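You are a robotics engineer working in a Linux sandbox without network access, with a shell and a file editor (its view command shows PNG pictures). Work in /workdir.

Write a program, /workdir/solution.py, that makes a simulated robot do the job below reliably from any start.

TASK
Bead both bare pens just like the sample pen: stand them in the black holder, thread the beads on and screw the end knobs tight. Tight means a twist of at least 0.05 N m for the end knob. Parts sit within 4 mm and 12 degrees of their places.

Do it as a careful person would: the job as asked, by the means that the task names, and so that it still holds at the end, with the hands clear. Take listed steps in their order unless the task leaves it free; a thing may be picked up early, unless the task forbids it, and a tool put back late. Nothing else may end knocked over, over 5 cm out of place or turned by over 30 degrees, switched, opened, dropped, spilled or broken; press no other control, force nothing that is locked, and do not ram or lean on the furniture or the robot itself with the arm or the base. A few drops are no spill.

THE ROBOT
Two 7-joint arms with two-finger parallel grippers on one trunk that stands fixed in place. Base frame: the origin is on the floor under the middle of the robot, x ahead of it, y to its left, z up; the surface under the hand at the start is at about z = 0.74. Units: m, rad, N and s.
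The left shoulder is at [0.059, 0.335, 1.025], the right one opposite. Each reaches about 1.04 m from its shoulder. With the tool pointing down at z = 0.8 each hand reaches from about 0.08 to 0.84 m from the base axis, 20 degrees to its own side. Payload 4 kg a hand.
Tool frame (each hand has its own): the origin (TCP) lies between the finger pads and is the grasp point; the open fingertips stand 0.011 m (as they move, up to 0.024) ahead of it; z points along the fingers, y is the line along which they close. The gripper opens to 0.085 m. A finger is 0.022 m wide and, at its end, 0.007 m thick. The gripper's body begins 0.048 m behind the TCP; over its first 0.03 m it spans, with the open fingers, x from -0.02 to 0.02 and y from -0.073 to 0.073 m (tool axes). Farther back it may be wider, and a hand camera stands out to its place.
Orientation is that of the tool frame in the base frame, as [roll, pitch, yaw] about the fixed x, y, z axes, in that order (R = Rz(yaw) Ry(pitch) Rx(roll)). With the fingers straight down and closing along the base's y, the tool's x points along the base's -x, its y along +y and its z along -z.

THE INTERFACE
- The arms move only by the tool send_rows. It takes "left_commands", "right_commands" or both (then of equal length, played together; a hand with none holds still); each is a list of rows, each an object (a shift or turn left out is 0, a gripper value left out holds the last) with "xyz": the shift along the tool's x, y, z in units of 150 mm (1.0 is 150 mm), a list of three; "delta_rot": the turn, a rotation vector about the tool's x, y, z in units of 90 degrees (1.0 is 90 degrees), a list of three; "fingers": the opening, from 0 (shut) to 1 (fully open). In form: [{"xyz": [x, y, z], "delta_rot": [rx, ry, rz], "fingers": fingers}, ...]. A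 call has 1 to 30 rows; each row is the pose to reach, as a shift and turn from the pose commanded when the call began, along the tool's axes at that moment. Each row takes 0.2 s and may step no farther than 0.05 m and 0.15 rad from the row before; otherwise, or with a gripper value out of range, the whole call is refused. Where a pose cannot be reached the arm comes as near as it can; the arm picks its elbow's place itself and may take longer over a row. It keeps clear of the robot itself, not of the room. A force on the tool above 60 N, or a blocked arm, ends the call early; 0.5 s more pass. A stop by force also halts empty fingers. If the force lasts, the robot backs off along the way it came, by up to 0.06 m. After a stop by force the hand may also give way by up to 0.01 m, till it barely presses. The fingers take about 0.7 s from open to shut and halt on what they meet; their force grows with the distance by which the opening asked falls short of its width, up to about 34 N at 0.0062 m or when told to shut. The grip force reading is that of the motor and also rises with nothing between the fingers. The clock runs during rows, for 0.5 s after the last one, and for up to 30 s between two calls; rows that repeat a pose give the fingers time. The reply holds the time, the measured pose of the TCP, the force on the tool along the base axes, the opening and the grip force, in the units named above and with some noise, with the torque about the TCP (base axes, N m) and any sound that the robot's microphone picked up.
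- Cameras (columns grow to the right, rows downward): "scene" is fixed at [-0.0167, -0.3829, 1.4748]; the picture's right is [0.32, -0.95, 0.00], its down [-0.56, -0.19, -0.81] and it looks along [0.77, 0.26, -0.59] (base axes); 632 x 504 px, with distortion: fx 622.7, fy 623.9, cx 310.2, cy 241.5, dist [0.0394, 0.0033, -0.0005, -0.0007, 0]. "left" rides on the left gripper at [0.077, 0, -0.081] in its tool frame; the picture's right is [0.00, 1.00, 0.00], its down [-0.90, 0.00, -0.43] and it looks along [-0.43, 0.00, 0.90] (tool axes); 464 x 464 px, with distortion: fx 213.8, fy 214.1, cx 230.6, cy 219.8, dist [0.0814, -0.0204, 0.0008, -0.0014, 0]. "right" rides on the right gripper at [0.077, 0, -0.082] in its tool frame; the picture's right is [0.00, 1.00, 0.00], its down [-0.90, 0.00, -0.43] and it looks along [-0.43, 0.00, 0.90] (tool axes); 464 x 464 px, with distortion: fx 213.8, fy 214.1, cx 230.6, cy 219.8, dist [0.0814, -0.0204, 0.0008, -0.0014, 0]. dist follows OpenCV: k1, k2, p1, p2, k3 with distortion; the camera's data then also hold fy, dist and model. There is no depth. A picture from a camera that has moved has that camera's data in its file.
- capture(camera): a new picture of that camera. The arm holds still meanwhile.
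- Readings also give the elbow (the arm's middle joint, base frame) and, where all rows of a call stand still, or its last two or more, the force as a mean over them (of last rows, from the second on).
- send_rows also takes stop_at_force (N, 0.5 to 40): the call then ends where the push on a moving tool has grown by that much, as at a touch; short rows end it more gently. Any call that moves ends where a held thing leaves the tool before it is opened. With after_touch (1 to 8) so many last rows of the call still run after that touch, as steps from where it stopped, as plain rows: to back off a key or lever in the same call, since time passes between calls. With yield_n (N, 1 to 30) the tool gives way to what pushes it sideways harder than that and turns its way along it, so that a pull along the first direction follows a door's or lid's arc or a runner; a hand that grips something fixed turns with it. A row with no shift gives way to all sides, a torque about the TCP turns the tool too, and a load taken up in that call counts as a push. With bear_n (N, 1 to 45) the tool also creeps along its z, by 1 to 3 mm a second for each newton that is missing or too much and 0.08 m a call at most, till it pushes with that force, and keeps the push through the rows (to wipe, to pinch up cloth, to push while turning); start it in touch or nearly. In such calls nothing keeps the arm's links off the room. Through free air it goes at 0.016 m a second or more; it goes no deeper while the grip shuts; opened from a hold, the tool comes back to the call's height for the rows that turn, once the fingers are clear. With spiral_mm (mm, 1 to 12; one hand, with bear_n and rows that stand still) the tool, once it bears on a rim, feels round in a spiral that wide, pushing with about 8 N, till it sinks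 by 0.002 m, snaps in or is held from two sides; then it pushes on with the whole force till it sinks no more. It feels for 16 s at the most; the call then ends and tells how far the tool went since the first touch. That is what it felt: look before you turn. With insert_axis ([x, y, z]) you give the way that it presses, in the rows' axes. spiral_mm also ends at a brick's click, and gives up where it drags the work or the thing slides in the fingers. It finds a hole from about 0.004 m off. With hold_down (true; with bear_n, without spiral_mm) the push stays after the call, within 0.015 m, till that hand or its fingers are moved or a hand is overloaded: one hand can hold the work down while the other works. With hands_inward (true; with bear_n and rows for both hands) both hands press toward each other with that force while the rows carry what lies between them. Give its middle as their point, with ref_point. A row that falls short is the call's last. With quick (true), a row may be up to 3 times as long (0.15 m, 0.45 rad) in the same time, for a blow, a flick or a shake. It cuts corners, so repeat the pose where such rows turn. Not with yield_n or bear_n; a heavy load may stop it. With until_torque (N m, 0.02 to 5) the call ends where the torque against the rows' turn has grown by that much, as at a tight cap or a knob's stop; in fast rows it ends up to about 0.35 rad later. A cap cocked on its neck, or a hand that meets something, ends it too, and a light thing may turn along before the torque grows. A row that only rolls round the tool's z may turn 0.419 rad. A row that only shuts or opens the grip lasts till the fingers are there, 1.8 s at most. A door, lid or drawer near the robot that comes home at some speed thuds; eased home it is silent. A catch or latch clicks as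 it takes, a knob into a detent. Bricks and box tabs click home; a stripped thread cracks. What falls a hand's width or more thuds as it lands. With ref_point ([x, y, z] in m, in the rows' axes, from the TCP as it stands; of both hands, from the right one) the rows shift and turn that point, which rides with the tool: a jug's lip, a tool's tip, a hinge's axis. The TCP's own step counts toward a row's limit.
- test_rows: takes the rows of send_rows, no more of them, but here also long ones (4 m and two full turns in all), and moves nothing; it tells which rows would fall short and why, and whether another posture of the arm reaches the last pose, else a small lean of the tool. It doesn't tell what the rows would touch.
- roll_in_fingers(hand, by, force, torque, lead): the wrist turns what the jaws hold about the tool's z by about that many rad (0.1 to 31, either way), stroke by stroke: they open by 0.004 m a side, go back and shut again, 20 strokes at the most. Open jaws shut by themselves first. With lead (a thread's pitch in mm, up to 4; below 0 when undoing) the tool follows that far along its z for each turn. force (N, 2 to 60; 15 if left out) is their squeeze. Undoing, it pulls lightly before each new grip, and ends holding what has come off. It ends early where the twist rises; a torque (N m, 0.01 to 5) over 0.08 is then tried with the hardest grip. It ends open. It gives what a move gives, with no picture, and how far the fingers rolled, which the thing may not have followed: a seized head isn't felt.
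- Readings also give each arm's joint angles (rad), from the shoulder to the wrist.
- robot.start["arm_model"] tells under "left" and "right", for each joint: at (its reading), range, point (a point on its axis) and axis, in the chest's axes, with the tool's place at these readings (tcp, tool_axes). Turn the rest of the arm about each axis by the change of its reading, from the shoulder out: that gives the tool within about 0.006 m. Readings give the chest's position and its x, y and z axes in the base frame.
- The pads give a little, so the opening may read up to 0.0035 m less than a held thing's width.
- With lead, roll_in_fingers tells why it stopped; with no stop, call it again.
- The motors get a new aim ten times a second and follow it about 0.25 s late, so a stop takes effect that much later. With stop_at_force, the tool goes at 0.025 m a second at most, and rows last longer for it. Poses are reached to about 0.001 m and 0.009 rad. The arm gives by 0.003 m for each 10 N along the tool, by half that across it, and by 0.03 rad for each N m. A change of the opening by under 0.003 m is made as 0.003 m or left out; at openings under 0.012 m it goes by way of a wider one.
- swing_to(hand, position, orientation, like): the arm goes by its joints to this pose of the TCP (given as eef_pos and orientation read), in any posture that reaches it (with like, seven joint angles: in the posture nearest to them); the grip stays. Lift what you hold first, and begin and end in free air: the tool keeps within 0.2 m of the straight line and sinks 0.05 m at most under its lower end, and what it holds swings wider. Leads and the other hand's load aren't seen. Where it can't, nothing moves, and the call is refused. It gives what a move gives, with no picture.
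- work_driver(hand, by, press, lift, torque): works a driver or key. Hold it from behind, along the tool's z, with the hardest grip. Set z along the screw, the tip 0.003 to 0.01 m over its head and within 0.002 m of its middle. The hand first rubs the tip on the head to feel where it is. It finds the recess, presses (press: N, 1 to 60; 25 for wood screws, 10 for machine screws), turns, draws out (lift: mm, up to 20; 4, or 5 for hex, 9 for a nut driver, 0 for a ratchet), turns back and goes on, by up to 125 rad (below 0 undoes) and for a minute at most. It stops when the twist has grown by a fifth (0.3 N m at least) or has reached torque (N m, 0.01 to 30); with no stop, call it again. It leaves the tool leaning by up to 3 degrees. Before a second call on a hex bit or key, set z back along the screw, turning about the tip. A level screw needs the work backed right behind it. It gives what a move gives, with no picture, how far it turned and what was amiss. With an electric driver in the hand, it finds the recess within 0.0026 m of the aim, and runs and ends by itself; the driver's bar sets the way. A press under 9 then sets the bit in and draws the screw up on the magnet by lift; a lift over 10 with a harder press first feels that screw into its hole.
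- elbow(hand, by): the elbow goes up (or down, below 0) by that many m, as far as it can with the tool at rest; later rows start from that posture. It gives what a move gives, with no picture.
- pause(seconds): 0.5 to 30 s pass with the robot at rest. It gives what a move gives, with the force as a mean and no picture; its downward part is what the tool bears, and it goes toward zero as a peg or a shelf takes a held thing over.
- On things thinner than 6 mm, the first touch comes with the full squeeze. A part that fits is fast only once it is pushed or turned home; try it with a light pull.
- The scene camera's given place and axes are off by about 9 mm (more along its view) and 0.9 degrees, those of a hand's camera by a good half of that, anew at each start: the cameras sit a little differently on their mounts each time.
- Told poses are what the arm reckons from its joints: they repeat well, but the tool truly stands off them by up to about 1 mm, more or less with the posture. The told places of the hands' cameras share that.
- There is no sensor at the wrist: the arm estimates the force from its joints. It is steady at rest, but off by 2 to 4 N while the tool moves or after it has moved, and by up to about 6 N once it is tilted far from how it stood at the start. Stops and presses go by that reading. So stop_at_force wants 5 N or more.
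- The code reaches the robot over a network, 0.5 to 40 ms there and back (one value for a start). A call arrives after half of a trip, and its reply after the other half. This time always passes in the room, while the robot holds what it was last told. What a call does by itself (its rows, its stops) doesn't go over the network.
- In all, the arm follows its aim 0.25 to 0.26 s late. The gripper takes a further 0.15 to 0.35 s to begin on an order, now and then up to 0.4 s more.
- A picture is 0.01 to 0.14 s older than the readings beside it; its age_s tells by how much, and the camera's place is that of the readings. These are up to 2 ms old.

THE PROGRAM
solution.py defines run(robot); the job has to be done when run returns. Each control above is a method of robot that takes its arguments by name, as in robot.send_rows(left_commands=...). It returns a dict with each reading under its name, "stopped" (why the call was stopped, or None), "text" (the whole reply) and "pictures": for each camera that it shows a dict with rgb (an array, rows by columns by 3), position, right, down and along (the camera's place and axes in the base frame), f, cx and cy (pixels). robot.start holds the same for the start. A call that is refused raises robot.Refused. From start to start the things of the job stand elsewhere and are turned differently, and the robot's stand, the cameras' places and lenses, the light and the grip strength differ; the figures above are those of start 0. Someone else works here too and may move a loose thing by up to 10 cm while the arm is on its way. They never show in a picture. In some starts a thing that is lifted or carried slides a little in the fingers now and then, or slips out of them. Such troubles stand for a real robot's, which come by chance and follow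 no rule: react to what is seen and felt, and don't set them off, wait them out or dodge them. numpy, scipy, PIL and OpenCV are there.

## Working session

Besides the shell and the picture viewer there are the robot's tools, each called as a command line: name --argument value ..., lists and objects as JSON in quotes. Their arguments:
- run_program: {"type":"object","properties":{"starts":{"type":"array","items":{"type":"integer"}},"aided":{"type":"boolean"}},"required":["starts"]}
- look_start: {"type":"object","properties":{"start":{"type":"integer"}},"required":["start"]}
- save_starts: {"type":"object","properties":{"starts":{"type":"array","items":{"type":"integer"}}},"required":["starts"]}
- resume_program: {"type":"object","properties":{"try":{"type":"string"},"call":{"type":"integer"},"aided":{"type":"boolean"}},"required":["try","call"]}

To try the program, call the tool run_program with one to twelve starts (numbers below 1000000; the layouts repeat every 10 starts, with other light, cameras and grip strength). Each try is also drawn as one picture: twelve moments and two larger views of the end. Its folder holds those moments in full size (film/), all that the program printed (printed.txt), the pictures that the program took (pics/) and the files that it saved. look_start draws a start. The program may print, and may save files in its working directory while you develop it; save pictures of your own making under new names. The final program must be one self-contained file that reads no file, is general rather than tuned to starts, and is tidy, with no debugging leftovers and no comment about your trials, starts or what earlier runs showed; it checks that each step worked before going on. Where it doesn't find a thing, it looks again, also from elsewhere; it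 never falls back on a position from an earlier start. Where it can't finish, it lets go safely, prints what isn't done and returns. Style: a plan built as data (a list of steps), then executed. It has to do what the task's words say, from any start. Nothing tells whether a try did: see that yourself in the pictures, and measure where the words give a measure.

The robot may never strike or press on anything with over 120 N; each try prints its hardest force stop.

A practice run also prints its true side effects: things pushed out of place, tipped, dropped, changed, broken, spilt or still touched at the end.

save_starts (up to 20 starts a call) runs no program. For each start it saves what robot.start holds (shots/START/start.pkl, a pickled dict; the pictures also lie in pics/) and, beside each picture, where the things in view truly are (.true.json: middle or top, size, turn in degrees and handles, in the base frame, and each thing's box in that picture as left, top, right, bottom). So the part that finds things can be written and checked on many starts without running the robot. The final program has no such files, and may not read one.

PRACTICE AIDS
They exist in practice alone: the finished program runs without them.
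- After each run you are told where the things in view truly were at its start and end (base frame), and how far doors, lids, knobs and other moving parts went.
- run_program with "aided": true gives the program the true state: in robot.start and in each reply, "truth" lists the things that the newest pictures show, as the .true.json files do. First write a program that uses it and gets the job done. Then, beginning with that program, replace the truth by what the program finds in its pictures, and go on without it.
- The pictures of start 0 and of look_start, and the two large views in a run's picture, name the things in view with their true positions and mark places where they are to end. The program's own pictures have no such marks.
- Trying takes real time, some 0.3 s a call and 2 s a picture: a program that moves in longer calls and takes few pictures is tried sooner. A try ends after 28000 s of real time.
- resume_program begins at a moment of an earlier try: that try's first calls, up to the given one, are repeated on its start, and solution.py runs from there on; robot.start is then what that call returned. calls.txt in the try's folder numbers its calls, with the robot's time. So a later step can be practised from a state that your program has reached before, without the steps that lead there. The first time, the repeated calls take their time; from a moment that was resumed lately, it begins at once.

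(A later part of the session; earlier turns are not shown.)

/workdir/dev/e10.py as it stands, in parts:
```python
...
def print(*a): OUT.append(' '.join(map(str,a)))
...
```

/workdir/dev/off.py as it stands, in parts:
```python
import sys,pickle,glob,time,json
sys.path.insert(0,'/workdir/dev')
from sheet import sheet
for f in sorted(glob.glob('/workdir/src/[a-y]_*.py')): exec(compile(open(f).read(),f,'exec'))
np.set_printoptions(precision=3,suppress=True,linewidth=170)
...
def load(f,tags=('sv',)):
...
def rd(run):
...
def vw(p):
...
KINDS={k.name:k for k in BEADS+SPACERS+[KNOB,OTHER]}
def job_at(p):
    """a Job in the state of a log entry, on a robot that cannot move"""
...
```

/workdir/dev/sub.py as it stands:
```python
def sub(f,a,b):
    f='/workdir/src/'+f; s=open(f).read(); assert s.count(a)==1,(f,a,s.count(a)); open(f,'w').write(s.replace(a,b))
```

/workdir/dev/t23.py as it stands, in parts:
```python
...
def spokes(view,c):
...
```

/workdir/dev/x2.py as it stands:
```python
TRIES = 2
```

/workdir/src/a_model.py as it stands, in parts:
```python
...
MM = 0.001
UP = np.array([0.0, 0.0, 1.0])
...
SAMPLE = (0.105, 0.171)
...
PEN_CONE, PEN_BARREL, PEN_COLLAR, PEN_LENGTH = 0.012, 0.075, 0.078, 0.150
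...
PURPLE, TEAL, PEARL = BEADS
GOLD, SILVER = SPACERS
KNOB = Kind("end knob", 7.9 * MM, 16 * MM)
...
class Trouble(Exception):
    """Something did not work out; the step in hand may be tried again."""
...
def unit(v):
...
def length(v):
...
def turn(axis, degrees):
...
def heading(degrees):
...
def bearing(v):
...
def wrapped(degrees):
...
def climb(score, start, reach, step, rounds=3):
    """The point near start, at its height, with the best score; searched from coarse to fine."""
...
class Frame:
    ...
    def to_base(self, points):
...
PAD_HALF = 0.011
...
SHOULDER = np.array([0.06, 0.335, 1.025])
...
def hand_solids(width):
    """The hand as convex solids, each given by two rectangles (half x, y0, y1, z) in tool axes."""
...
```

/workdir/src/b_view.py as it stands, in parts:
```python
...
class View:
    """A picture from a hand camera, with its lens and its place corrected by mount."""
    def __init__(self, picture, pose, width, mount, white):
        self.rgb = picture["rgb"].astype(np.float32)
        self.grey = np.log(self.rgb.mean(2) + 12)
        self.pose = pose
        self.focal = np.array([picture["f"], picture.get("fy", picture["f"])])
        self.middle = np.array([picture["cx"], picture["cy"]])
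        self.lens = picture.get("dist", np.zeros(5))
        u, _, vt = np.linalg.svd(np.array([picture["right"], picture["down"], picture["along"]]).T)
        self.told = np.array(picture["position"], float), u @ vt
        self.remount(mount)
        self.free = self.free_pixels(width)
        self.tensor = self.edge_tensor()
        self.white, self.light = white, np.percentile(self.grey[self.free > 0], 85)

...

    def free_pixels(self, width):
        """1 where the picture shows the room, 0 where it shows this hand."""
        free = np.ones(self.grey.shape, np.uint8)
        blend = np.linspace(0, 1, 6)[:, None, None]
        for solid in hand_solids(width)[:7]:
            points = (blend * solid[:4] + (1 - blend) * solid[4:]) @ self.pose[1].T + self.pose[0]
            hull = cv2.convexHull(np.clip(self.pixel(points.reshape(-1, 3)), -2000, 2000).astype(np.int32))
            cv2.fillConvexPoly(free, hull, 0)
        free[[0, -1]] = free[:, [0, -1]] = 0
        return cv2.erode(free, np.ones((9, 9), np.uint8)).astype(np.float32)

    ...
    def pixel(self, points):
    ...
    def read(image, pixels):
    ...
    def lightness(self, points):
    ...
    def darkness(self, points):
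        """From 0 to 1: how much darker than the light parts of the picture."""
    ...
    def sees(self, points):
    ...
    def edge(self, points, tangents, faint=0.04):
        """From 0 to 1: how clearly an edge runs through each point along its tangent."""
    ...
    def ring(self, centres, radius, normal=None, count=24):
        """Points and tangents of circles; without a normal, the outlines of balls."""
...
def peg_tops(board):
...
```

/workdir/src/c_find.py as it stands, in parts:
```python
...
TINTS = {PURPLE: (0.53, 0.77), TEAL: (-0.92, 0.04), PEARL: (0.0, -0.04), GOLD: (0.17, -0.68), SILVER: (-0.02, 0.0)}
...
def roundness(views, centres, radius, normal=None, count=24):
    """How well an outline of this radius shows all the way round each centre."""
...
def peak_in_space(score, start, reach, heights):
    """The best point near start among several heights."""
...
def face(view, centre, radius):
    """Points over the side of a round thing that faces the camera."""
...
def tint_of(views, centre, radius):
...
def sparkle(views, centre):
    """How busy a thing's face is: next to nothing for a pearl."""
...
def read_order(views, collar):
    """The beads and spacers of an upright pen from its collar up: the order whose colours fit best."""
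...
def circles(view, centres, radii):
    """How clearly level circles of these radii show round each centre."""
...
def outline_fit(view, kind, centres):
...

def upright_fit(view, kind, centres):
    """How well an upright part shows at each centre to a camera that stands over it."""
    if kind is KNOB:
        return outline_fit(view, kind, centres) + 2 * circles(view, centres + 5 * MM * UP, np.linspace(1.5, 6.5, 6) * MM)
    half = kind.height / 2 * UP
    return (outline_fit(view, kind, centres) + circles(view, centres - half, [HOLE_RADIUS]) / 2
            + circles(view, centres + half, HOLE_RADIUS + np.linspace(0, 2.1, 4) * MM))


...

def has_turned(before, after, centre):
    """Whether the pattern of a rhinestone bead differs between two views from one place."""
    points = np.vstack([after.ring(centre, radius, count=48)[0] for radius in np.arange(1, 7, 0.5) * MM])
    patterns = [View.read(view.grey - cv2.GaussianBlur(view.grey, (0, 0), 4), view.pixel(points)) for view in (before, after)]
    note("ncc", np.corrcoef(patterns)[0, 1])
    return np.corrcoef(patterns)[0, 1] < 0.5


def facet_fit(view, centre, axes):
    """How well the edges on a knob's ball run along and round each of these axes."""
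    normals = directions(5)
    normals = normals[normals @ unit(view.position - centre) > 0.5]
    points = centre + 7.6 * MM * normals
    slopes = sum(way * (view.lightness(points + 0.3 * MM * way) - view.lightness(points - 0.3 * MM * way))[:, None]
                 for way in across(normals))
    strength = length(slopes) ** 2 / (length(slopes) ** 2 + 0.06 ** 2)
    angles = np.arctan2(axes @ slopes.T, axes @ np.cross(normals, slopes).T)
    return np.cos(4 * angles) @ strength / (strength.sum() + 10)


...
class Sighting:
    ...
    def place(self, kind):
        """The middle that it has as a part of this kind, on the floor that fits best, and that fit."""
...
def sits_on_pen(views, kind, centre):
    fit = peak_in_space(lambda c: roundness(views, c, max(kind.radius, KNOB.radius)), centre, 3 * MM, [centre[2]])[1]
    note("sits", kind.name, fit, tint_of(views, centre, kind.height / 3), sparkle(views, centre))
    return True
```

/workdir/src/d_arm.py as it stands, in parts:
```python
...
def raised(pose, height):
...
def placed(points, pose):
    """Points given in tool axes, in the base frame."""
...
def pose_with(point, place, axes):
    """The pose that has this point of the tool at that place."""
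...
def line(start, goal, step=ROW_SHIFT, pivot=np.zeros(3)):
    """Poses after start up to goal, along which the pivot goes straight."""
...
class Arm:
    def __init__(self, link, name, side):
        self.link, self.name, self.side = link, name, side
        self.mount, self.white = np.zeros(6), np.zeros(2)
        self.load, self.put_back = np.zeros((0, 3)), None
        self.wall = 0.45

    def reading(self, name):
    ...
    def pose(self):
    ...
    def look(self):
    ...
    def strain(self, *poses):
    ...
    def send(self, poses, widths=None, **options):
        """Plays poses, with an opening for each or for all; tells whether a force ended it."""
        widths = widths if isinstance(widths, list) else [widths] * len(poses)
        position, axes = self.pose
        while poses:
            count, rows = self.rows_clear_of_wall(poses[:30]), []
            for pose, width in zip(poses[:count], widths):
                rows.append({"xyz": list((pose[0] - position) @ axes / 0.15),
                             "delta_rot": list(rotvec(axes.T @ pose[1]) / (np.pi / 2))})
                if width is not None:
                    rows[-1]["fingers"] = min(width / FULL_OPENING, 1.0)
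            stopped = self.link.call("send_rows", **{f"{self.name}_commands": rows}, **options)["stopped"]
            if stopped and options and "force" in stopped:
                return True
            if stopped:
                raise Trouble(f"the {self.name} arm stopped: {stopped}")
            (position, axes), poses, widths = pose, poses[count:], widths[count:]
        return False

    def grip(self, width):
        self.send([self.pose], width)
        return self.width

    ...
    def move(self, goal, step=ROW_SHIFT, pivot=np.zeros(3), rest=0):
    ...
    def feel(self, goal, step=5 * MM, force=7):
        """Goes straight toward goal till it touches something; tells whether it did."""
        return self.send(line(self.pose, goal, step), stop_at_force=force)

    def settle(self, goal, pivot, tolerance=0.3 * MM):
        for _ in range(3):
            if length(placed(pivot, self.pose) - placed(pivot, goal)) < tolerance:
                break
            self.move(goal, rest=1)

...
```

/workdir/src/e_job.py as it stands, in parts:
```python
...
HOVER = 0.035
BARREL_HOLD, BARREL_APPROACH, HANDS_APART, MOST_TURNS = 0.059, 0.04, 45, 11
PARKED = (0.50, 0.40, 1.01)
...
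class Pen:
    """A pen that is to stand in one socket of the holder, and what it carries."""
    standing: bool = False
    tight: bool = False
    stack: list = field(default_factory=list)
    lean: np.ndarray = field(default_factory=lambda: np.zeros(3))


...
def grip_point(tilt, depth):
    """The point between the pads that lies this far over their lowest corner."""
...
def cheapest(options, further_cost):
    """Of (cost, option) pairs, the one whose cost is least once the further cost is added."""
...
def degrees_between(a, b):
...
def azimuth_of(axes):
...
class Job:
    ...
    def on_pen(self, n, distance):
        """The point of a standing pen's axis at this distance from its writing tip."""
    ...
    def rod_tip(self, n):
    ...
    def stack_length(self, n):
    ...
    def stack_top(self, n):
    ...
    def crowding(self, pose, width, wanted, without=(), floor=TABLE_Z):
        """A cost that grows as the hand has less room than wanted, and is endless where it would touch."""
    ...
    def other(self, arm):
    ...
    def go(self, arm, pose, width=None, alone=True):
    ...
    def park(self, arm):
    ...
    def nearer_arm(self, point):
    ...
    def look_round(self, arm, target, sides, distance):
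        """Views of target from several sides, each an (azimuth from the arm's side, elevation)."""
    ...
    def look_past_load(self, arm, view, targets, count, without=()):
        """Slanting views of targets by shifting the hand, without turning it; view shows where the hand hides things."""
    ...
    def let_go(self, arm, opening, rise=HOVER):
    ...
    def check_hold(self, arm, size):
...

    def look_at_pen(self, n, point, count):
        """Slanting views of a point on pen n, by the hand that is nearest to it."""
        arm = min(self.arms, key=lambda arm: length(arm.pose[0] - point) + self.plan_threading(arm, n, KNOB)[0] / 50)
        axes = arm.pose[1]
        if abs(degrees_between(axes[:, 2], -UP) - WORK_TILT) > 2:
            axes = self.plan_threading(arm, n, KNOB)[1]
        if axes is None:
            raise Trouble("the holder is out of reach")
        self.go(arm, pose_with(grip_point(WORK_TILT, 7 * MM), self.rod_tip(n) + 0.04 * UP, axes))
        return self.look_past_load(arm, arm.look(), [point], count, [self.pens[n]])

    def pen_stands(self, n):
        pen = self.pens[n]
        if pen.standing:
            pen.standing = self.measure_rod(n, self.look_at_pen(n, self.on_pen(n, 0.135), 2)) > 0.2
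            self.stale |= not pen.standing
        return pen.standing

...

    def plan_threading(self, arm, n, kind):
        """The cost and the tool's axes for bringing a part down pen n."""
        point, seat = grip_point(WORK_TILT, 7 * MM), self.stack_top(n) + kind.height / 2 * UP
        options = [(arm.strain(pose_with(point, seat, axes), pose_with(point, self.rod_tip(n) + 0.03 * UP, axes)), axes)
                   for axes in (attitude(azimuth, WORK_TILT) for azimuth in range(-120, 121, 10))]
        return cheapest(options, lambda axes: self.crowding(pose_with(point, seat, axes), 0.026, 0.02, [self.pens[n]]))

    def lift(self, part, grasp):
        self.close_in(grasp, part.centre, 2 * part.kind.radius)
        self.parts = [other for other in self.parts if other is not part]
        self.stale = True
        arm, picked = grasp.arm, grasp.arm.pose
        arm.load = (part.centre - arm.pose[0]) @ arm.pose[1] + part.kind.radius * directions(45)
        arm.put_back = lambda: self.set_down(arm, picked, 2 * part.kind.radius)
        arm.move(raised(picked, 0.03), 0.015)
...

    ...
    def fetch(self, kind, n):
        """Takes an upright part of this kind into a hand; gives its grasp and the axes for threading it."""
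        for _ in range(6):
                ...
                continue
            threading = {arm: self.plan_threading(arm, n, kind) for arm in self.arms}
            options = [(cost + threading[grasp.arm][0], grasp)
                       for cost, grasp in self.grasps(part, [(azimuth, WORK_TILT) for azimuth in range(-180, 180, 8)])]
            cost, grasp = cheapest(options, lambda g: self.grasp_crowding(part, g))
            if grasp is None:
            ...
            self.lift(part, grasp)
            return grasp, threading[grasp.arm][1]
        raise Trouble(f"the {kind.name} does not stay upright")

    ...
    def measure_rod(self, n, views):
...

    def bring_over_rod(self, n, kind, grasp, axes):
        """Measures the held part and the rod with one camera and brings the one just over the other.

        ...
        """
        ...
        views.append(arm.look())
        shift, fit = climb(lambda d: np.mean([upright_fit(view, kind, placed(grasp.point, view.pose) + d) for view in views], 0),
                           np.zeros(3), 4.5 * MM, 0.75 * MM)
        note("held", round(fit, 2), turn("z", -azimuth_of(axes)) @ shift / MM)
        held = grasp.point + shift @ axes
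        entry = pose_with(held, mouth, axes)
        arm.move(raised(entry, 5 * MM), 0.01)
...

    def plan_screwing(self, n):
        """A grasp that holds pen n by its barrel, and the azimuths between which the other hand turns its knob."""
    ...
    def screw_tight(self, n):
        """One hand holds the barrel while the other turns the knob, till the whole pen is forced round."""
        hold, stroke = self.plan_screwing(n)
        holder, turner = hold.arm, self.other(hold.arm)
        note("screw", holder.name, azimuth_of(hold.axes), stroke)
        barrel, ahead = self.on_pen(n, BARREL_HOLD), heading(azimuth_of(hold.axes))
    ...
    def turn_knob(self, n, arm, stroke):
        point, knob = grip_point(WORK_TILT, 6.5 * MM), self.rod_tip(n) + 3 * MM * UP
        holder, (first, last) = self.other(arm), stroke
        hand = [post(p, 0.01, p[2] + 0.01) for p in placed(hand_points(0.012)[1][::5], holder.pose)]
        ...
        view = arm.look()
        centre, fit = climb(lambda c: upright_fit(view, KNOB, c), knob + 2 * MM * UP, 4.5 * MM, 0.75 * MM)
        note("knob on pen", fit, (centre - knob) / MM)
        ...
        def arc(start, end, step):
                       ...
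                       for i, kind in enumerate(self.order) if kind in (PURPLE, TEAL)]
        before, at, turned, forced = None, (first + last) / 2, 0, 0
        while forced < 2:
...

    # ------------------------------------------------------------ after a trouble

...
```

View /workdir/v/s.png

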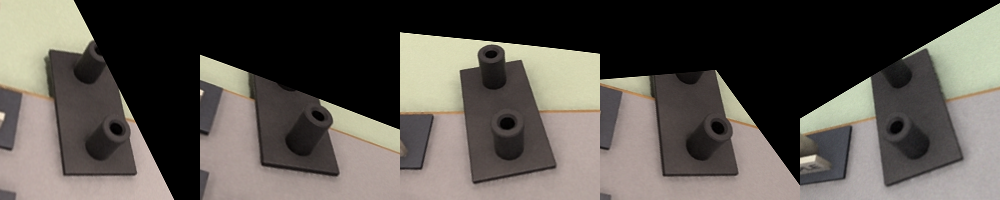

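```bash
cd /workdir; cat > dev/ed1.py <<'EOF'
import sys; sys.path.insert(0,'/workdir/dev')
from sub import sub
sub('b_view.py','''        self.pose = pose
''','''        self.pose, self.width = pose, width
''')
sub('b_view.py','''        self.free = self.free_pixels(width)''','''        self.free = self.free_pixels()''')
sub('b_view.py','''    def free_pixels(self, width):''','''    def free_pixels(self):''')
sub('b_view.py','''hand_solids(width)[:7]''','''hand_solids(self.width)[:7]''')
sub('c_find.py','''def upright_fit(view, kind, centres):
    """How well an upright part shows at each centre to a camera that stands over it."""
    if kind is KNOB:
        return outline_fit(view, kind, centres) + 2 * circles(view, centres + 5 * MM * UP, np.linspace(1.5, 6.5, 6) * MM)
''','''def spokes(view, centres):
    """How clearly the facets of a knob's top run outward from each centre."""
    rings = [view.ring(centres + np.sqrt(KNOB.radius ** 2 - r ** 2) * UP, r, UP, 48) for r in np.array([2.5, 4, 5.5]) * MM]
    return np.mean([view.edge(points, np.cross(tangents, UP)).mean(1) for points, tangents in rings], 0)


def finger_midline(view):
    """How far along the tool's y the middle between the two pads shows from where it should."""
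    ticks = np.arange(-30, 31) * 0.1 * MM
    outward, along = view.width / 2 + np.arange(36)[:, None] * 0.25 * MM, np.linspace(0, 0.018, 7)
    profiles = []
    for side in (1, -1):
        points = np.stack(np.broadcast_arrays(PAD_HALF, ticks[:, None, None] + side * outward, along), -1)
        profile = view.lightness(points @ view.pose[1].T + view.pose[0]).mean(2)
        profiles.append(unit(profile - profile.mean(1, keepdims=True)))
    return ticks[np.argmax((profiles[0] * profiles[1]).sum(1))]


def upright_fit(view, kind, centres):
    """How well an upright part shows at each centre to a camera that stands over it."""
    if kind is KNOB:
        return outline_fit(view, kind, centres) + spokes(view, centres)
''')
sub('c_find.py','''    points = np.vstack([after.ring(centre, radius, count=48)[0] for radius in np.arange(1, 7, 0.5) * MM])
    patterns = [View.read(view.grey - cv2.GaussianBlur(view.grey, (0, 0), 4), view.pixel(points)) for view in (before, after)]
    note("ncc", np.corrcoef(patterns)[0, 1])
    return np.corrcoef(patterns)[0, 1] < 0.5
''','''    pixel = tuple(map(float, after.pixel(centre)))
    size = 2 * round(5.5 * MM * after.focal[0] / length(centre - after.position)) + 1
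    area, patch = (cv2.getRectSubPix(view.grey - cv2.GaussianBlur(view.grey, (0, 0), 3), (size + slack,) * 2, pixel)
                   for view, slack in ((before, 10), (after, 0)))
    likeness = cv2.matchTemplate(area, patch, cv2.TM_CCOEFF_NORMED).max()
    note("ncc", float(likeness))
    return likeness < 0.68
''')
sub('c_find.py','''    fit = peak_in_space(lambda c: roundness(views, c, max(kind.radius, KNOB.radius)), centre, 3 * MM, [centre[2]])[1]
    note("sits", kind.name, fit, tint_of(views, centre, kind.height / 3), sparkle(views, centre))
    return True''','''    """Whether a part of this kind shows round a pen's rod at about this place."""
    heights = centre[2] + np.array([-1.5, 0, 1.5]) * MM
    fit = peak_in_space(lambda c: roundness(views, c, max(kind.radius, KNOB.radius)), centre, 3 * MM, heights)[1]
    off_colour = length(tint_of(views, centre, kind.height / 3) - TINTS.get(kind, TINTS[SILVER]))
    note("sits", kind.name, fit, float(off_colour))
    return fit > 0.125 and off_colour < 0.4
''')
sub('d_arm.py','''        return self.send(line(self.pose, goal, step), stop_at_force=force)''',
'''        return self.send(line(self.pose, goal, step), stop_at_force=force) or length(self.pose[0] - goal[0]) > 2.5 * MM''')
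sub('e_job.py','''        shift, fit = climb(lambda d: np.mean([upright_fit(view, kind, placed(grasp.point, view.pose) + d) for view in views], 0),
                           np.zeros(3), 4.5 * MM, 0.75 * MM)
        note("held", round(fit, 2), turn("z", -azimuth_of(axes)) @ shift / MM)
        held = grasp.point + shift @ axes
''','''        shifts = (np.median([finger_midline(view) for view in views]) * axes[:, 1]
                  + np.arange(-50, 51)[:, None] * 0.1 * MM * heading(azimuth_of(axes)))
        fits = np.mean([upright_fit(view, kind, placed(grasp.point, view.pose) + shifts) for view in views], 0)
        note("held", round(float(fits.max()), 2), turn("z", -azimuth_of(axes)) @ shifts[np.argmax(fits)] / MM)
        held = grasp.point + shifts[np.argmax(fits)] @ axes
''')
EOF
python3 dev/ed1.py; cat > dev/t26.py <<'EOF'
exec(open('/workdir/dev/off.py').read())
out=[]
def note(*a): out.append(a[1])
L=rd('024_start9')
for n,(a,b) in enumerate(((153,180),(198,248))):
    V=[vw(L[i]) for i in range(a,b)]; j=job_at(L[a])
    rh=[j.on_pen(n, PEN_COLLAR + sum(k.height for k in j.order[:i]) + kind.height / 2) for i, kind in enumerate(j.order) if kind in (PURPLE, TEAL)]
    for c in rh:
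        out.clear()
        for p,q in zip(V,V[1:]): has_turned(p,q,c)
        print(np.round(out,2))
    print([L[i]['cam'][0] for i in range(a,b)][:3], V[0].pixel(np.array(rh)), V[0].sees(np.array(rh)))
EOF
python3 dev/t26.py; grep stroke runs/024_start9/notes.txt | awk '{printf "%s ", $4}'
```

```text
[0.87 0.93 0.93 0.91 0.92 0.94 0.97 0.93 0.95 0.97 0.92 0.97 0.92 0.94 0.92 0.95 0.97 0.94 0.88 0.91 0.89 0.9  0.93 0.95 0.48 0.54]
[0.9  0.9  0.89 0.92 0.92 0.9  0.96 0.93 0.93 0.96 0.88 0.95 0.94 0.9  0.91 0.9  0.96 0.91 0.88 0.9  0.94 0.95 0.91 0.92 0.63 0.35]
['r', 'r', 'r'] [[235.53  234.04 ]
 [235.523 133.898]] [ True  True]
[0.9  0.96 0.96 0.96 0.94 0.94 0.96 0.93 0.93 0.96 0.96 0.92 0.96 0.94 0.92 0.95 0.93 0.96 0.98 0.98 0.92 0.96 0.97 0.96 0.88 0.95 0.96 0.96 0.97 0.95 0.97 0.95 0.96
 0.9  0.93 0.94 0.97 0.97 0.93 0.94 0.96 0.98 0.98 0.97 0.98 0.98 0.97 0.37 0.34]
[0.93 0.94 0.93 0.94 0.9  0.9  0.95 0.92 0.92 0.9  0.9  0.9  0.96 0.87 0.93 0.9  0.92 0.96 0.97 0.96 0.93 0.95 0.95 0.94 0.88 0.93 0.91 0.91 0.95 0.89 0.93 0.92 0.95
 0.94 0.89 0.87 0.95 0.95 0.9  0.91 0.92 0.93 0.92 0.9  0.85 0.9  0.91 0.39 0.34]
['l', 'l', 'l'] [[230.534 236.703]
 [230.847 130.865]] [ True  True]
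90 173 256 346 429 519 602 692 775 865 948 1038 1121 1211 1294 1384 1467 1557 1640 1730 1813 1903 1986 2076 2159 2242 2332 50 93 136 186 229 279 322 372 415 465 508 558 601 651 694 737 787 830 880 923 973 1016 1066 1109 1159 1202 1252 1295 1338 1388 1431 1481 1524 1574 1617 1667 1710 1760 1803 1853 1896 1939 1989 2032 2082 2125 2175 2218 2268 2311 
```

```bash
cd /workdir; python3 - <<'EOF'
import pickle
s,C=pickle.load(open('runs/024_start9/calls.pkl','rb'))
for c,k,r in C:
    if 663<r['clock']<695 and k.get('stop_at_force'):
        rows=k.get('left_commands') or k.get('right_commands')
        print(c,len(rows),rows[-1],{a:b for a,b in k.items() if 'commands' not in a}); print(r['text'][:900]); print()
for c,k,r in C:
    if 663<r['clock']<697: print(r['clock'],c,len(k.get('left_commands',[])),r['left_eef_pos'],r['left_ft_force'],r['left_width'],r['stopped'])
EOF
```

```text
Traceback (most recent call last):
  File "<stdin>", line 4, in <module>
KeyError: 'clock'
```

```bash
cd /workdir; python3 - <<'EOF'
import pickle
s,C=pickle.load(open('runs/024_start9/calls.pkl','rb'))
C=[x for x in C if 'clock' in x[2] and 'left_eef_pos' in x[2]]
for c,k,r in C:
    if 663<r['clock']<695 and k.get('stop_at_force'):
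        rows=k.get('left_commands') or k.get('right_commands')
        print(c,len(rows),rows[-1],{a:b for a,b in k.items() if 'commands' not in a}); print(r['text'][:500]); print()
for c,k,r in C:
    if 663<r['clock']<697: print(r['clock'],c,len(k.get('left_commands',[])),r['left_eef_pos'],r['left_ft_force'],r['left_width'],r['stopped'])
EOF
```

```text
send_rows 11 {'xyz': [np.float64(-0.043151343936660064), np.float64(0.006234807501937883), np.float64(0.057545266229111214)], 'delta_rot': [np.float64(0.00112549263564611), np.float64(0.0004321619904892941), np.float64(-0.000924460372685171)]} {'stop_at_force': 6}
clock: 673.1
left_eef_pos: [0.7482, 0.0504, 0.93]
left_orientation: [3.141, -0.68, -0.7]
left_ft_force: [1.9, -2.7, 1.3]
left_wrist_torque: [0.39, 0.24, 0.14]
left_width: 0.0157
left_grasp_force: 43.0
left_joint angles: [-0.068, 0.871, -0.684, 1.325, 0.524, 0.461, 0.056]
left_elbow: [0.3781, 0.359, 1.299]
right_eef_pos: [0.5013, -0.3262, 1.0099]
right_orientation: [3.14, -0.26, 0.002]
right_ft_force: [-0.8, 0.5, 0.8]
right_wrist_torque: [0.16, -0.15, 0.08]
right_width: 0.0265
right_grasp_force: 

send_rows 12 {'xyz': [np.float64(-0.04823433991668013), np.float64(-0.001349175375017774), np.float64(0.06029589599349749)], 'delta_rot': [np.float64(-0.00153849397662374), np.float64(-0.0002063914871114023), np.float64(-0.0009238450137275165)]} {'stop_at_force': 6}
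clock: 692.9
left_eef_pos: [0.7512, 0.0537, 0.9274]
left_orientation: [-3.133, -0.684, -0.703]
left_ft_force: [2.6, -1.2, 4.4]
left_wrist_torque: [0.25, 0.51, -0.1]
left_width: 0.0157
left_grasp_force: 42.4
left_joint angles: [-0.054, 0.864, -0.641, 1.326, 0.459, 0.438, 0.108]
left_elbow: [0.3769, 0.354, 1.301]
right_eef_pos: [0.5013, -0.3262, 1.01]
right_orientation: [3.14, -0.26, 0.002]
right_ft_force: [-0.1, 0.6, 0.9]
right_wrist_torque: [0.08, 0.03, -0.14]
right_width: 0.0265
right_grasp_for

664.0 send_rows 2 [0.7502, 0.0535, 0.9351] [1.8, -3.4, -0.1] 0.0157 None
664.9 send_rows 2 [0.7504, 0.0546, 0.9366] [2.1, -3.5, -0.5] 0.0157 None
665.9 send_rows 2 [0.7501, 0.054, 0.9347] [2.4, -3.4, -0.5] 0.0157 None
666.8 send_rows 2 [0.7499, 0.0541, 0.9364] [2.2, -2.8, -1.3] 0.0157 None
667.5 send_rows 1 [0.7479, 0.0511, 0.9341] [1.8, -3.0, -0.6] 0.0157 None
668.4 send_rows 2 [0.7479, 0.0511, 0.9342] [1.7, -3.0, -0.5] 0.0157 None
669.3 send_rows 2 [0.7465, 0.0503, 0.9355] [2.6, -2.5, -0.7] 0.0157 None
670.2 send_rows 2 [0.7478, 0.0519, 0.9344] [2.4, -3.3, -0.2] 0.0157 None
673.1 send_rows 11 [0.7482, 0.0504, 0.93] [1.9, -2.7, 1.3] 0.0157 stopped in row 11 (left hand): the force on the tool changed by as much as was asked; the commanded pose now lies on the row's line, as far along as the tool got
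673.8 send_rows 1 [0.7469, 0.0515, 0.9344] [2.0, -3.1, -1.0] 0.0157 None
675.4 send_rows 5 [0.7511, 0.0529, 0.9575] [0.6, -1.2, -1.0] 0.0157 None
678.1 send_rows 10 [0.7381, 0.1262, 0.8794] [1.9, -4.4, 1.3] 0.0157 None
679.6 send_rows 4 [0.6814, 0.0798, 0.8795] [1.1, -3.0, 0.3] 0.0157 None
681.0 send_rows 4 [0.6935, 0.0078, 0.8786] [1.4, -2.6, -0.7] 0.0157 None
682.8 send_rows 6 [0.7521, 0.0533, 0.9524] [0.0, -3.5, 0.6] 0.0157 None
683.8 send_rows 2 [0.7496, 0.0537, 0.935] [0.7, -3.2, 1.7] 0.0157 None
684.7 send_rows 2 [0.7505, 0.0541, 0.9364] [0.5, -3.0, 1.1] 0.0157 None
685.6 send_rows 2 [0.7504, 0.0541, 0.9364] [0.6, -2.9, 1.1] 0.0157 None
686.5 send_rows 2 [0.7507, 0.0542, 0.9352] [0.5, -3.4, 1.3] 0.0157 None
687.3 send_rows 1 [0.7503, 0.0543, 0.934] [2.0, -3.5, 0.5] 0.0157 None
688.2 send_rows 2 [0.7498, 0.0539, 0.9351] [2.2, -3.3, -0.4] 0.0157 None
689.1 send_rows 2 [0.7506, 0.0546, 0.9341] [1.9, -3.0, -0.1] 0.0157 None
690.0 send_rows 2 [0.7501, 0.0539, 0.9352] [2.2, -2.4, -0.8] 0.0157 None
692.9 send_rows 12 [0.7512, 0.0537, 0.9274] [2.6, -1.2, 4.4] 0.0157 None
694.5 send_rows 1 [0.751, 0.0537, 0.9274] [2.2, -2.1, -0.2] 0.0243 None
695.6 send_rows 3 [0.7504, 0.0536, 0.9587] [1.6, -2.6, -1.5] 0.0243 None
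696.8 send_rows 3 [0.7518, 0.0539, 0.9623] [1.2, -3.1, -1.1] 0.0243 None
```

```bash
cd /workdir; grep -h " entry " runs/024_start[09]/notes.txt | cut -c12-80 | paste - - ; cat > dev/t27.py <<'EOF'
exec(open('/workdir/dev/off.py').read())
E=[]
for run in ('024_start9','024_start0'):
  s,C=pickle.load(open(f'/workdir/runs/{run}/calls.pkl','rb'))
  for h in ('left','right'):
    def pose(r): return np.array(r[h+'_eef_pos']),Rotation.from_euler('xyz',r[h+'_orientation']).as_matrix()
    last=None
    for c,k,r in C:
        if h+'_eef_pos' not in r: continue
        rows=k.get(h+'_commands')
        if rows and last is not None and not r['stopped'] and 'fingers' not in rows[-1]:
            d=last[1]@np.array(rows[-1]['xyz'])*.15; got=pose(r)[0]-last[0]
            E.append((len(rows),length(d)/MM,*(d/MM),*((got-d)/MM),bool(k.get('stop_at_force'))))
        last=pose(r)
E=np.array(E)
for lo,hi in ((0,.6),(.6,1.2),(1.2,2),(2,4),(4,20)):
    m=(E[:,1]>=lo)&(E[:,1]<hi)&(E[:,8]==0); e=E[m]
    if len(e)>2: print(lo,hi,len(e),'gain',[round(float(1+e[:,5+i]@e[:,2+i]/(e[:,2+i]@e[:,2+i])),2) for i in range(3)],'sd',e[:,5:8].std(0))
m=E[:,8]==1; print(E[m][:,5:8].std(0), E[m][:,5:8].mean(0))
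EOF
python3 dev/t27.py
```

```text
entry False [-0.58  0.25 -1.14] [-0.8  1.7 -0.5]	entry False [-0.25  0.31 -4.03] [-1.3 -0.7 -0.6]
entry False [-0.26  0.1  -0.12] [ 0.2 -2.5  0.8]	entry False [-0.31 -0.37 -4.51] [-1.2 -0.7 -0.1]
entry False [ 0.39  0.61 -0.31] [ 1.  -2.   0.8]	entry False [-0.02 -0.34  0.55] [-1.1 -1.1  0.5]
entry False [-0.28 -0.29 -4.71] [ 0.6 -1.1  4. ]	 entry False [ 0.01  0.32 -0.3 ] [ 0.6 -1.9  2.1]
 entry False [-0.05  0.46 -3.89] [0.6 0.  3.2]	 entry False [ 0.51 -0.2  -0.26] [-1.2 -0.3 -0.1]
entry False [-0.09  0.27 -0.02] [ 0.5 -2.7  0.6]	entry False [-0.57  0.   -4.23] [ 0.2 -2.2  1.5]
entry False [-0.02 -0.06 -0.45] [ 1.8 -3.8  1.8]	entry False [-0.05  0.15 -3.93] [-0.4 -0.2  0.2]
entry False [-0.54 -0.32  0.52] [-1.5  0.2  1.2]	entry False [-0.65  0.22 -0.2 ] [ 0.3 -1.5  0.7]
 entry False [-0.36  0.61 -3.93] [ 0.8 -1.7  0.3]	 entry False [-0.37 -0.03 -0.11] [ 1.9 -2.6  0.4]
 entry False [ 0.15  0.01 -3.61] [ 0.3 -2.1  1.1]	 entry False [ 0.07  0.67 -0.8 ] [ 2.1 -2.   1. ]
0 0.6 35 gain [1.59, 1.49, 1.53] sd [0.401 0.401 0.399]
0.6 1.2 110 gain [1.45, 1.52, 1.54] sd [0.476 0.43  0.513]
1.2 2 26 gain [1.29, 1.55, 1.27] sd [0.484 0.649 0.521]
2 4 10 gain [1.02, 1.17, 0.8] sd [0.383 0.396 0.597]
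4 20 147 gain [0.94, 0.97, 1.01] sd [0.471 0.494 0.661]
[0.488 0.39  1.071] [-0.013  0.086  0.074]
```

```bash
cd /workdir; cat > dev/ed2.py <<'EOF'
import sys,re; sys.path.insert(0,'/workdir/dev')
from sub import sub
def between(f,a,b,new):
    p='/workdir/src/'+f; s=open(p).read(); assert s.count(a)==1,(a,s.count(a)); i=s.index(a); j=s.index(b,i) if b else len(s); open(p,'w').write(s[:i]+new+s[j:])
between('c_find.py','def has_turned','def facet_fit','''def pattern_likeness(before, after, centre):
    """From 0 to 1: how alike the pattern of a rhinestone bead is in two views from one place."""
    pixel = tuple(map(float, after.pixel(centre)))
    size = 2 * round(5.5 * MM * after.focal[0] / length(centre - after.position)) + 1
    area, patch = (cv2.getRectSubPix(view.grey - cv2.GaussianBlur(view.grey, (0, 0), 3), (size + slack,) * 2, pixel)
                   for view, slack in ((before, 10), (after, 0)))
    return float(cv2.matchTemplate(area, patch, cv2.TM_CCOEFF_NORMED).max())


''')
sub('d_arm.py','''        self.wall = 0.45
''','''        self.wall, self.lag = 0.45, np.zeros(3)
''')
sub('d_arm.py','''        position, axes = self.pose
        while poses:
''','''        position, axes = self.pose[0] + self.lag, self.pose[1]
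        self.lag, short = np.zeros(3), length(poses[-1][0] - position) < 0.03
        while poses:
''')
sub('d_arm.py','''poses[count:], widths[count:]
        return False
''','''poses[count:], widths[count:]
        if short:  # Most of what a short move misses by is play in the joints, which the next move should not chase.
            self.lag = 0.6 * (position - self.pose[0])
        return False
''')
sub('d_arm.py','''        self.send([self.pose], width)
''','''        self.send([(self.pose[0] + self.lag, self.pose[1])], width)
''')
sub('d_arm.py','''tolerance=0.3 * MM):
        for _ in range(3):''','''tolerance=0.6 * MM):
        for _ in range(2):''')
sub('e_job.py','''    tight: bool = False
''','''    tight: bool = False
    turned: float = 0
''')
sub('e_job.py','''BARREL_HOLD, BARREL_APPROACH, HANDS_APART, MOST_TURNS = 0.059, 0.04, 45, 11''','''BARREL_HOLD, BARREL_APPROACH, HANDS_APART = 0.059, 0.04, 45
FEWEST_TURNS, MOST_TURNS = 5.5, 11''')
between('e_job.py','    def look_at_pen','    def pen_stands','''    def plan_approach(self, arm, n, ends):
        """The cost of coming down pen n to one of these distances from its tip, the first if it can be; the tool's axes and that end."""
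        point = grip_point(WORK_TILT, 7 * MM)
        options = [(rank + arm.strain(*(pose_with(point, self.on_pen(n, d), axes) for d in (end, PEN_LENGTH + 0.03))), (axes, end))
                   for rank, end in enumerate(ends) for axes in (attitude(azimuth, WORK_TILT) for azimuth in range(-120, 121, 10))]
        return cheapest(options, lambda o: self.crowding(pose_with(point, self.on_pen(n, o[1]), o[0]), 0.026, 0.02, [self.pens[n]]))

    def look_at_pen(self, n, point, count):
        """Slanting views of a point on pen n, by the hand that is nearest to it."""
        approaches = {arm: self.plan_approach(arm, n, [PEN_LENGTH]) for arm in self.arms}
        arm = min(self.arms, key=lambda arm: length(arm.pose[0] - point) + approaches[arm][0] / 50)
        if approaches[arm][1] is None:
            raise Trouble("the holder is out of reach")
        axes = arm.pose[1]
        if abs(degrees_between(axes[:, 2], -UP) - WORK_TILT) > 2 or length(arm.pose[0] - self.rod_tip(n)) > 0.1:
            axes = approaches[arm][1][0]
        self.go(arm, pose_with(grip_point(WORK_TILT, 7 * MM), self.rod_tip(n) + 0.04 * UP, axes))
        return self.look_past_load(arm, arm.look(), [point], count, [self.pens[n]])

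''')
between('e_job.py','    def plan_threading','    def lift','''    def plan_threading(self, arm, n, kind):
        """A part is brought down to its seat or, where the hand has no room for that, let go higher up the rod."""
        seat, highest = self.stack_length(n) + kind.height / 2 + 4 * MM, PEN_LENGTH - 4 * MM
        return self.plan_approach(arm, n, np.linspace(seat, highest, 3) if seat < highest else [seat])

''')
sub('e_job.py','''gives its grasp and the axes for threading it."""''','''gives its grasp, the axes for threading it and where to let go."""''')
sub('e_job.py','''            return grasp, threading[grasp.arm][1]''','''            return (grasp, *threading[grasp.arm][1])''')
sub('e_job.py','''            threading = {arm: self.plan_threading(arm, n, kind) for arm in self.arms}
''','''            threading = {arm: self.plan_threading(arm, n, kind) for arm in self.arms}
            if min(cost for cost, _ in threading.values()) == np.inf:
                raise Trouble("the holder is out of reach")
''')
between('e_job.py','    def bring_over_rod','    def plan_screwing','''    def bring_over_rod(self, n, kind, grasp, axes, offset):
        """Measures the held part and the rod with one camera and brings the one just over the other.

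        The offset is ahead and to the left, in mm. Gives the part's middle in tool axes and the
        pose in which part and rod meet.
        """
        arm = grasp.arm
        self.go(arm, grasp.at(self.rod_tip(n) + 0.035 * UP, axes))
        self.check_hold(arm, 2 * kind.radius)
        views = self.look_past_load(arm, arm.look(), [self.rod_tip(n), self.rod_tip(n) - 0.02 * UP], 3, [self.pens[n]])
        if self.measure_rod(n, views) < 0.25:
            self.stale = self.holder_lost = True
            raise Trouble("the pen is no longer where it was")
        mouth = self.rod_tip(n) + kind.height / 2 * UP
        self.go(arm, grasp.at(mouth + 0.022 * UP, axes))
        self.check_hold(arm, 2 * kind.radius)
        views.append(arm.look())
        shifts = (np.median([finger_midline(view) for view in views]) * axes[:, 1]
                  + np.arange(-50, 51)[:, None] * 0.1 * MM * heading(azimuth_of(axes)))
        fits = np.mean([upright_fit(view, kind, placed(grasp.point, view.pose) + shifts) for view in views], 0)
        note("held", round(float(fits.max()), 2), turn("z", -azimuth_of(axes)) @ shifts[np.argmax(fits)] / MM)
        held = grasp.point + shifts[np.argmax(fits)] @ axes
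        entry = pose_with(held, mouth + turn("z", azimuth_of(axes)) @ np.r_[offset, 0] * MM, axes)
        arm.move(raised(entry, 5 * MM), 0.01)
        arm.settle(raised(entry, 5 * MM), held)
        self.check_hold(arm, 2 * kind.radius)
        return held, entry

    def thread(self, n, place):
        kind, pen = self.order[place], self.pens[n]
        grasp, axes, end = self.fetch(kind, n)
        arm = grasp.arm
        for offset in ((0, 0), (0, 0), (1.3, 0), (-1.3, 0)):
            held, entry = self.bring_over_rod(n, kind, grasp, axes, offset)
            seat = pose_with(held, self.on_pen(n, end), axes)
            pen.stack.append(kind)
            touched = arm.feel(raised(entry, -8 * MM), 2.5 * MM, 6)
            note("entry", touched, (placed(held, arm.pose) - self.rod_tip(n)) / MM, arm.reading("ft_force"))
            if not touched:
                arm.put_back = None
                if seat[0][2] < arm.pose[0][2] - 2 * MM:
                    arm.feel(seat)
                note("seat", (placed(held, arm.pose) - self.stack_top(n)) / MM, arm.reading("ft_force"))
                self.let_go(arm, 2 * kind.radius + 8 * MM, entry[0][2] + 0.03 - arm.pose[0][2])
                self.stale = False
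                return
            arm.move(raised(entry, 0.02), 0.01)
            pen.stack.pop()
        raise Trouble(f"the {kind.name} does not go onto the rod")

    def carries(self, n, count):
        """Whether pen n is seen to carry this many parts."""
        stack = self.pens[n].stack
        if len(stack) == count:
            kind = stack[-1]
            centre = self.rod_tip(n) + LOOSE_KNOB * UP if kind is KNOB else self.stack_top(n) - kind.height / 2 * UP
            if not any(sits_on_pen(self.look_at_pen(n, centre, views), kind, centre) for views in (2, 3)):
                stack.pop()
                self.stale = True
        return len(stack) >= count

    # ------------------------------------------------------------ the end knobs

    def put_on_knob(self, n):
        """The knob's foot is first felt on the rod's end; where it then sinks lower, the rod is in its hole."""
        grasp, axes, _ = self.fetch(KNOB, n)
        arm, heights = grasp.arm, []
        for offset in ((0, 4.2), (0, 0), (0, 0), (1.3, 0), (-1.3, 0)):
            held, entry = self.bring_over_rod(n, KNOB, grasp, axes, offset)
            arm.feel(raised(entry, -7 * MM), MM, 6)
            heights.append((placed(held, arm.pose) - self.rod_tip(n))[2])
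            note("knob", offset, (placed(held, arm.pose) - self.rod_tip(n)) / MM, arm.reading("ft_force"))
            if 1.6 * MM < max(heights) - heights[-1] and heights[-1] > 2.5 * MM:
                self.pens[n].stack.append(KNOB)
                self.pens[n].turned = 0
                self.let_go(arm, 2 * KNOB.radius + 8 * MM)
                self.stale = False
                return
            arm.move(raised(entry, 0.01), 0.01)
        raise Trouble("the end knob does not go onto the rod")

''')
sub('e_job.py','''FEWEST_TURNS,''','''LOOSE_KNOB = 5.5 * MM  # How far a knob's middle stands over the rod's end before it is screwed on.
FEWEST_TURNS,''')
sub('e_job.py','''forced round."""
        hold, stroke''','''forced round."""
        if KNOB not in self.pens[n].stack:
            self.put_on_knob(n)
        hold, stroke''')
between('e_job.py','        before, at, turned, forced = None','    # ------------------------------------------------------------ after a trouble','''        before, at, forced = None, (first + last) / 2, 0
        for count in range(int(MOST_TURNS * 360 / (first - last))):
            start = first - 7 * (count % 2)
            way_back = arc(at, start, 7)
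            arm.send([arm.pose] + way_back + way_back[-1:] * 2, [0.025] * (len(way_back) + 2) + [0.0])
            if arm.width < 2 * KNOB.radius - 3.5 * MM:
                pen.stack.pop()
                self.stale = True
                raise Trouble("the knob is not between the fingers")
            arm.send(arc(start, last, 7))
            at, view = last, holder.look()
            pen.turned += (start - last) / 360
            likeness = np.mean([pattern_likeness(before or view, view, bead) for bead in rhinestones])
            note("stroke", float(pen.turned), float(likeness), arm.width, holder.width)
            before, forced = view, forced + 1 if likeness < 0.72 and pen.turned > FEWEST_TURNS else 0
            if forced == 2:
                pen.tight = True
                return
        raise Trouble("the knob does not tighten")

    def is_tight(self, n):
        return self.pens[n].tight

    def inspect(self):
        """A last look at both pens, after which the hands go clear."""
        for n in range(len(self.pens)):
            collar = self.on_pen(n, PEN_COLLAR)
            aside = wrapped(bearing(self.sockets[1 - n] - collar) - bearing(SHOULDER * [1, self.nearer_arm(collar).side, 1] - collar))
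            sides = sorted(range(-75, 76, 25), key=lambda a: abs(a) / 90 - abs(np.sin(np.radians(a - aside))))[:2]
            views = self.look_round(self.nearer_arm(collar), collar + 0.04 * UP, [(a, 35) for a in sides], 0.16)
            if read_order(views, collar) != self.order or not sits_on_pen(views, KNOB, self.rod_tip(n) + MM * UP):
                raise Trouble(f"pen {n + 1} does not look like the sample")
        for arm in self.arms:
            self.park(arm)

''')
sub('e_job.py','''        holder, (first, last) = self.other(arm), stroke''','''        pen, holder, (first, last) = self.pens[n], self.other(arm), stroke''')
sub('e_job.py','''knob + 2 * MM * UP, 4.5 * MM, 0.75 * MM)''','''self.rod_tip(n) + LOOSE_KNOB * UP, 4.5 * MM, 0.75 * MM)''')
EOF
python3 dev/ed2.py && ./build.sh dev/x2.py; cat > dev/t28.py <<'EOF'
exec(open('/workdir/dev/off.py').read())
L=rd('024_start6'); j=job_at(L[-1])
for p in j.pens: p.standing=True
print(j.sockets, j.board.to_base([*SAMPLE,0]))
for n in (0,1):
    for k in j.order+[KNOB]:
        t=time.time(); r=[j.plan_threading(a,n,k) for a in j.arms]
        print(n,k.name,[(round(c,2),)+((round(azimuth_of(o[0])),round(o[1],3)) if o else ()) for c,o in r],round(time.time()-t,2)); j.pens[n].stack.append(k) if k is not KNOB else 0
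for n in (0,1):
    j.pens[n].stack.append(KNOB)
    try: g,s=j.plan_screwing(n); print(g.arm.name,azimuth_of(g.axes),s)
    except Trouble as t: print(t)
EOF
python3 dev/t28.py
```

```text
2090 solution.py
[[0.737 0.11  0.792]
 [0.814 0.116 0.792]] [0.791 0.23  0.   ]
0 purple bead [(np.float64(0.03), -30, np.float64(0.09)), (np.float64(0.01), 50, np.float64(0.09))] 0.1
0 silver spacer [(np.float64(0.02), -30, np.float64(0.102)), (np.float64(0.01), 50, np.float64(0.102))] 0.09
0 pearl bead [(np.float64(0.02), -30, np.float64(0.114)), (np.float64(0.01), 50, np.float64(0.114))] 0.09
0 gold spacer [(np.float64(0.01), -30, np.float64(0.126)), (np.float64(0.01), 50, np.float64(0.126))] 0.09
0 teal bead [(np.float64(0.01), -30, np.float64(0.138)), (np.float64(0.01), 50, np.float64(0.138))] 0.09
0 end knob [(np.float64(0.01), -30, 0.154), (np.float64(0.01), 50, 0.154)] 0.04
1 purple bead [(np.float64(1.19), 0, np.float64(0.118)), (np.float64(1.28), 20, np.float64(0.118))] 0.19
1 silver spacer [(np.float64(1.03), -10, np.float64(0.124)), (np.float64(1.04), 20, np.float64(0.124))] 0.17
1 pearl bead [(np.float64(0.41), 0, np.float64(0.114)), (np.float64(0.61), 10, np.float64(0.114))] 0.13
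1 gold spacer [(np.float64(0.03), -10, np.float64(0.126)), (np.float64(0.03), 20, np.float64(0.126))] 0.08
1 teal bead [(np.float64(0.01), -30, np.float64(0.138)), (np.float64(0.01), 40, np.float64(0.138))] 0.06
1 end knob [(np.float64(0.01), -30, 0.154), (np.float64(0.01), 40, 0.154)] 0.03
right 49.99999999999999 (np.int64(0), np.int64(-90))
right 70.0 (np.int64(20), np.int64(-70))
```

```bash
cd /workdir; cat > dev/t29.py <<'EOF'
exec(open('/workdir/dev/off.py').read())
import re
for run in ('023_start0','023_start9','024_start0','024_start9'):
  L=rd(run); N=open(f'/workdir/runs/{run}/notes.txt').read()
  for m in re.finditer(r'#(\d+) hover (\w+ \w+) (\S+)',N):
    p=L[int(m[1])-1]; kind=KINDS[m[2]]; v=vw(p); j=job_at(p)
    c0=min((q for q in j.parts if q.kind is kind),key=lambda q: length(q.centre-v.pose[0])).centre
    c,fit=climb(lambda c: outline_fit(v,kind,c),c0,4.5*MM,.75*MM)
    T=[np.array(t['centre']) for t in p['state']['truth']]
    bare=[g+kind.height/2*UP for g in peg_tops(j.board) if min(length((g-t)[:2]) for t in T)>.015 and length(g-v.position)<.2 and v.sees(v.ring(g,.012)[0]).all()]
    f=[climb(lambda c: outline_fit(v,kind,c),g,4.5*MM,.75*MM) for g in bare]
    print(run[2:],kind.name[:6],f"fit {fit:.2f} rnd {roundness([v],c[None],kind.radius)[0]*1.5:.2f} tint {length(tint_of([v],c,kind.radius)-TINTS.get(kind,TINTS[SILVER])):.2f} spark {sparkle([v],c):.3f} dark {v.darkness(face(v,c,kind.radius)).mean():.2f} off {min(length((c-t)[:2]) for t in T)/MM:.1f} bare", np.round([(x[1],roundness([v],x[0][None],kind.radius)[0]*1.5) for x in f],2).max(0) if f else '')
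EOF
python3 dev/t29.py
```

```text
3_start0 purple fit 0.67 rnd 0.55 tint 0.06 spark 0.122 dark 0.45 off 0.5 bare [0.22 0.02]
3_start0 silver fit 0.77 rnd 0.73 tint 0.02 spark 0.119 dark 0.11 off 0.9 bare [0.54 0.49]Traceback (most recent call last):
  File "/workdir/dev/t29.py", line 10, in <module>
    bare=[g+kind.height/2*UP for g in peg_tops(j.board) if min(length((g-t)[:2]) for t in T)>.015 and length(g-v.position)<.2 and v.sees(v.ring(g,.012)[0]).all()]
                                                           ~~~^^^^^^^^^^^^^^^^^^^^^^^^^^^^^^
ValueError: min() iterable argument is empty
```

```bash
cd /workdir; sed -i "s/T=\[np.array(t\['centre'\]) for t in p\['state'\]\['truth'\]\]/T=[q.centre for q in j.parts]/" dev/t29.py; python3 dev/t29.py
```

```text
3_start0 purple fit 0.67 rnd 0.55 tint 0.06 spark 0.122 dark 0.45 off 0.4 bare [0.22 0.02]
3_start0 silver fit 0.77 rnd 0.73 tint 0.02 spark 0.119 dark 0.11 off 0.6 bare [0.54 0.49]
3_start0 pearl  fit 0.58 rnd 0.46 tint 0.07 spark 0.034 dark 0.43 off 1.3 bare [0.23 0.09]
3_start0 gold s fit 0.80 rnd 0.78 tint 0.70 spark 0.116 dark 0.00 off 0.6 bare [0.58 0.54]
3_start0 teal b fit 0.57 rnd 0.48 tint 0.04 spark 0.192 dark 0.46 off 1.4 bare [0.19 0.03]
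3_start0 purple fit 0.52 rnd 0.44 tint 0.15 spark 0.148 dark 0.46 off 0.4 bare [0.24 0.06]
3_start0 purple fit 0.53 rnd 0.43 tint 0.11 spark 0.146 dark 0.51 off 0.5 bare [0.23 0.03]
3_start0 silver fit 0.83 rnd 0.81 tint 0.05 spark 0.062 dark 0.13 off 0.5 bare [0.5  0.42]
3_start0 silver fit 0.83 rnd 0.80 tint 0.05 spark 0.087 dark 0.05 off 0.2 bare [0.5  0.42]
3_start0 pearl  fit 0.77 rnd 0.74 tint 0.04 spark 0.065 dark 0.21 off 0.8 bare [0.29 0.07]
3_start0 gold s fit 0.81 rnd 0.77 tint 0.68 spark 0.142 dark 0.11 off 0.3 bare [0.55 0.48]
4_start0 purple fit 0.66 rnd 0.59 tint 0.04 spark 0.107 dark 0.40 off 0.6 bare [0.2  0.01]
4_start0 silver fit 0.81 rnd 0.78 tint 0.11 spark 0.047 dark 0.00 off 0.7 bare [0.5  0.45]
4_start0 pearl  fit 0.62 rnd 0.54 tint 0.07 spark 0.043 dark 0.37 off 1.3 bare [0.26 0.11]
4_start0 gold s fit 0.80 rnd 0.79 tint 0.71 spark 0.121 dark 0.00 off 0.4 bare [0.59 0.55]
4_start0 teal b fit 0.52 rnd 0.41 tint 0.04 spark 0.155 dark 0.45 off 0.8 bare [0.19 0.05]
4_start0 purple fit 0.55 rnd 0.45 tint 0.11 spark 0.173 dark 0.40 off 0.4 bare [0.23 0.04]
4_start0 silver fit 0.82 rnd 0.79 tint 0.05 spark 0.087 dark 0.09 off 0.7 bare [0.51 0.43]
4_start0 pearl  fit 0.76 rnd 0.73 tint 0.04 spark 0.055 dark 0.23 off 0.9 bare [0.32 0.1 ]
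4_start0 gold s fit 0.82 rnd 0.79 tint 0.67 spark 0.154 dark 0.21 off 0.4 bare [0.52 0.49]
4_start0 teal b fit 0.57 rnd 0.45 tint 0.11 spark 0.173 dark 0.37 off 0.7 bare [0.26 0.1 ]
4_start0 end kn fit 0.45 rnd 0.36 tint 0.03 spark 0.059 dark 0.04 off 0.4 bare [0.33 0.19]
4_start9 purple fit 0.68 rnd 0.63 tint 0.03 spark 0.111 dark 0.37 off 0.5 bare [0.22 0.03]
4_start9 silver fit 0.80 rnd 0.77 tint 0.03 spark 0.091 dark 0.04 off 0.8 bare [0.38 0.18]
4_start9 pearl  fit 0.74 rnd 0.70 tint 0.05 spark 0.043 dark 0.03 off 0.2 bare [0.24 0.05]
4_start9 gold s fit 0.80 rnd 0.77 tint 0.68 spark 0.110 dark 0.11 off 0.3 bare [0.57 0.52]
4_start9 teal b fit 0.63 rnd 0.53 tint 0.10 spark 0.145 dark 0.63 off 0.0 bare [0.2  0.01]
4_start9 purple fit 0.47 rnd 0.36 tint 0.05 spark 0.159 dark 0.47 off 2.2 bare 
4_start9 silver fit 0.81 rnd 0.79 tint 0.03 spark 0.065 dark 0.06 off 0.2 bare 
4_start9 pearl  fit 0.44 rnd 0.30 tint 0.04 spark 0.042 dark 0.04 off 0.9 bare [0.25 0.07]
4_start9 gold s fit 0.80 rnd 0.79 tint 0.68 spark 0.109 dark 0.00 off 0.7 bare [0.54 0.49]
4_start9 teal b fit 0.51 rnd 0.38 tint 0.20 spark 0.175 dark 0.34 off 1.5 bare 
4_start9 end kn fit 0.65 rnd 0.56 tint 0.06 spark 0.080 dark 0.20 off 1.1 bare 
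4_start9 end kn fit 0.36 rnd 0.14 tint 0.02 spark 0.056 dark 0.01 off 0.7 bare 
```

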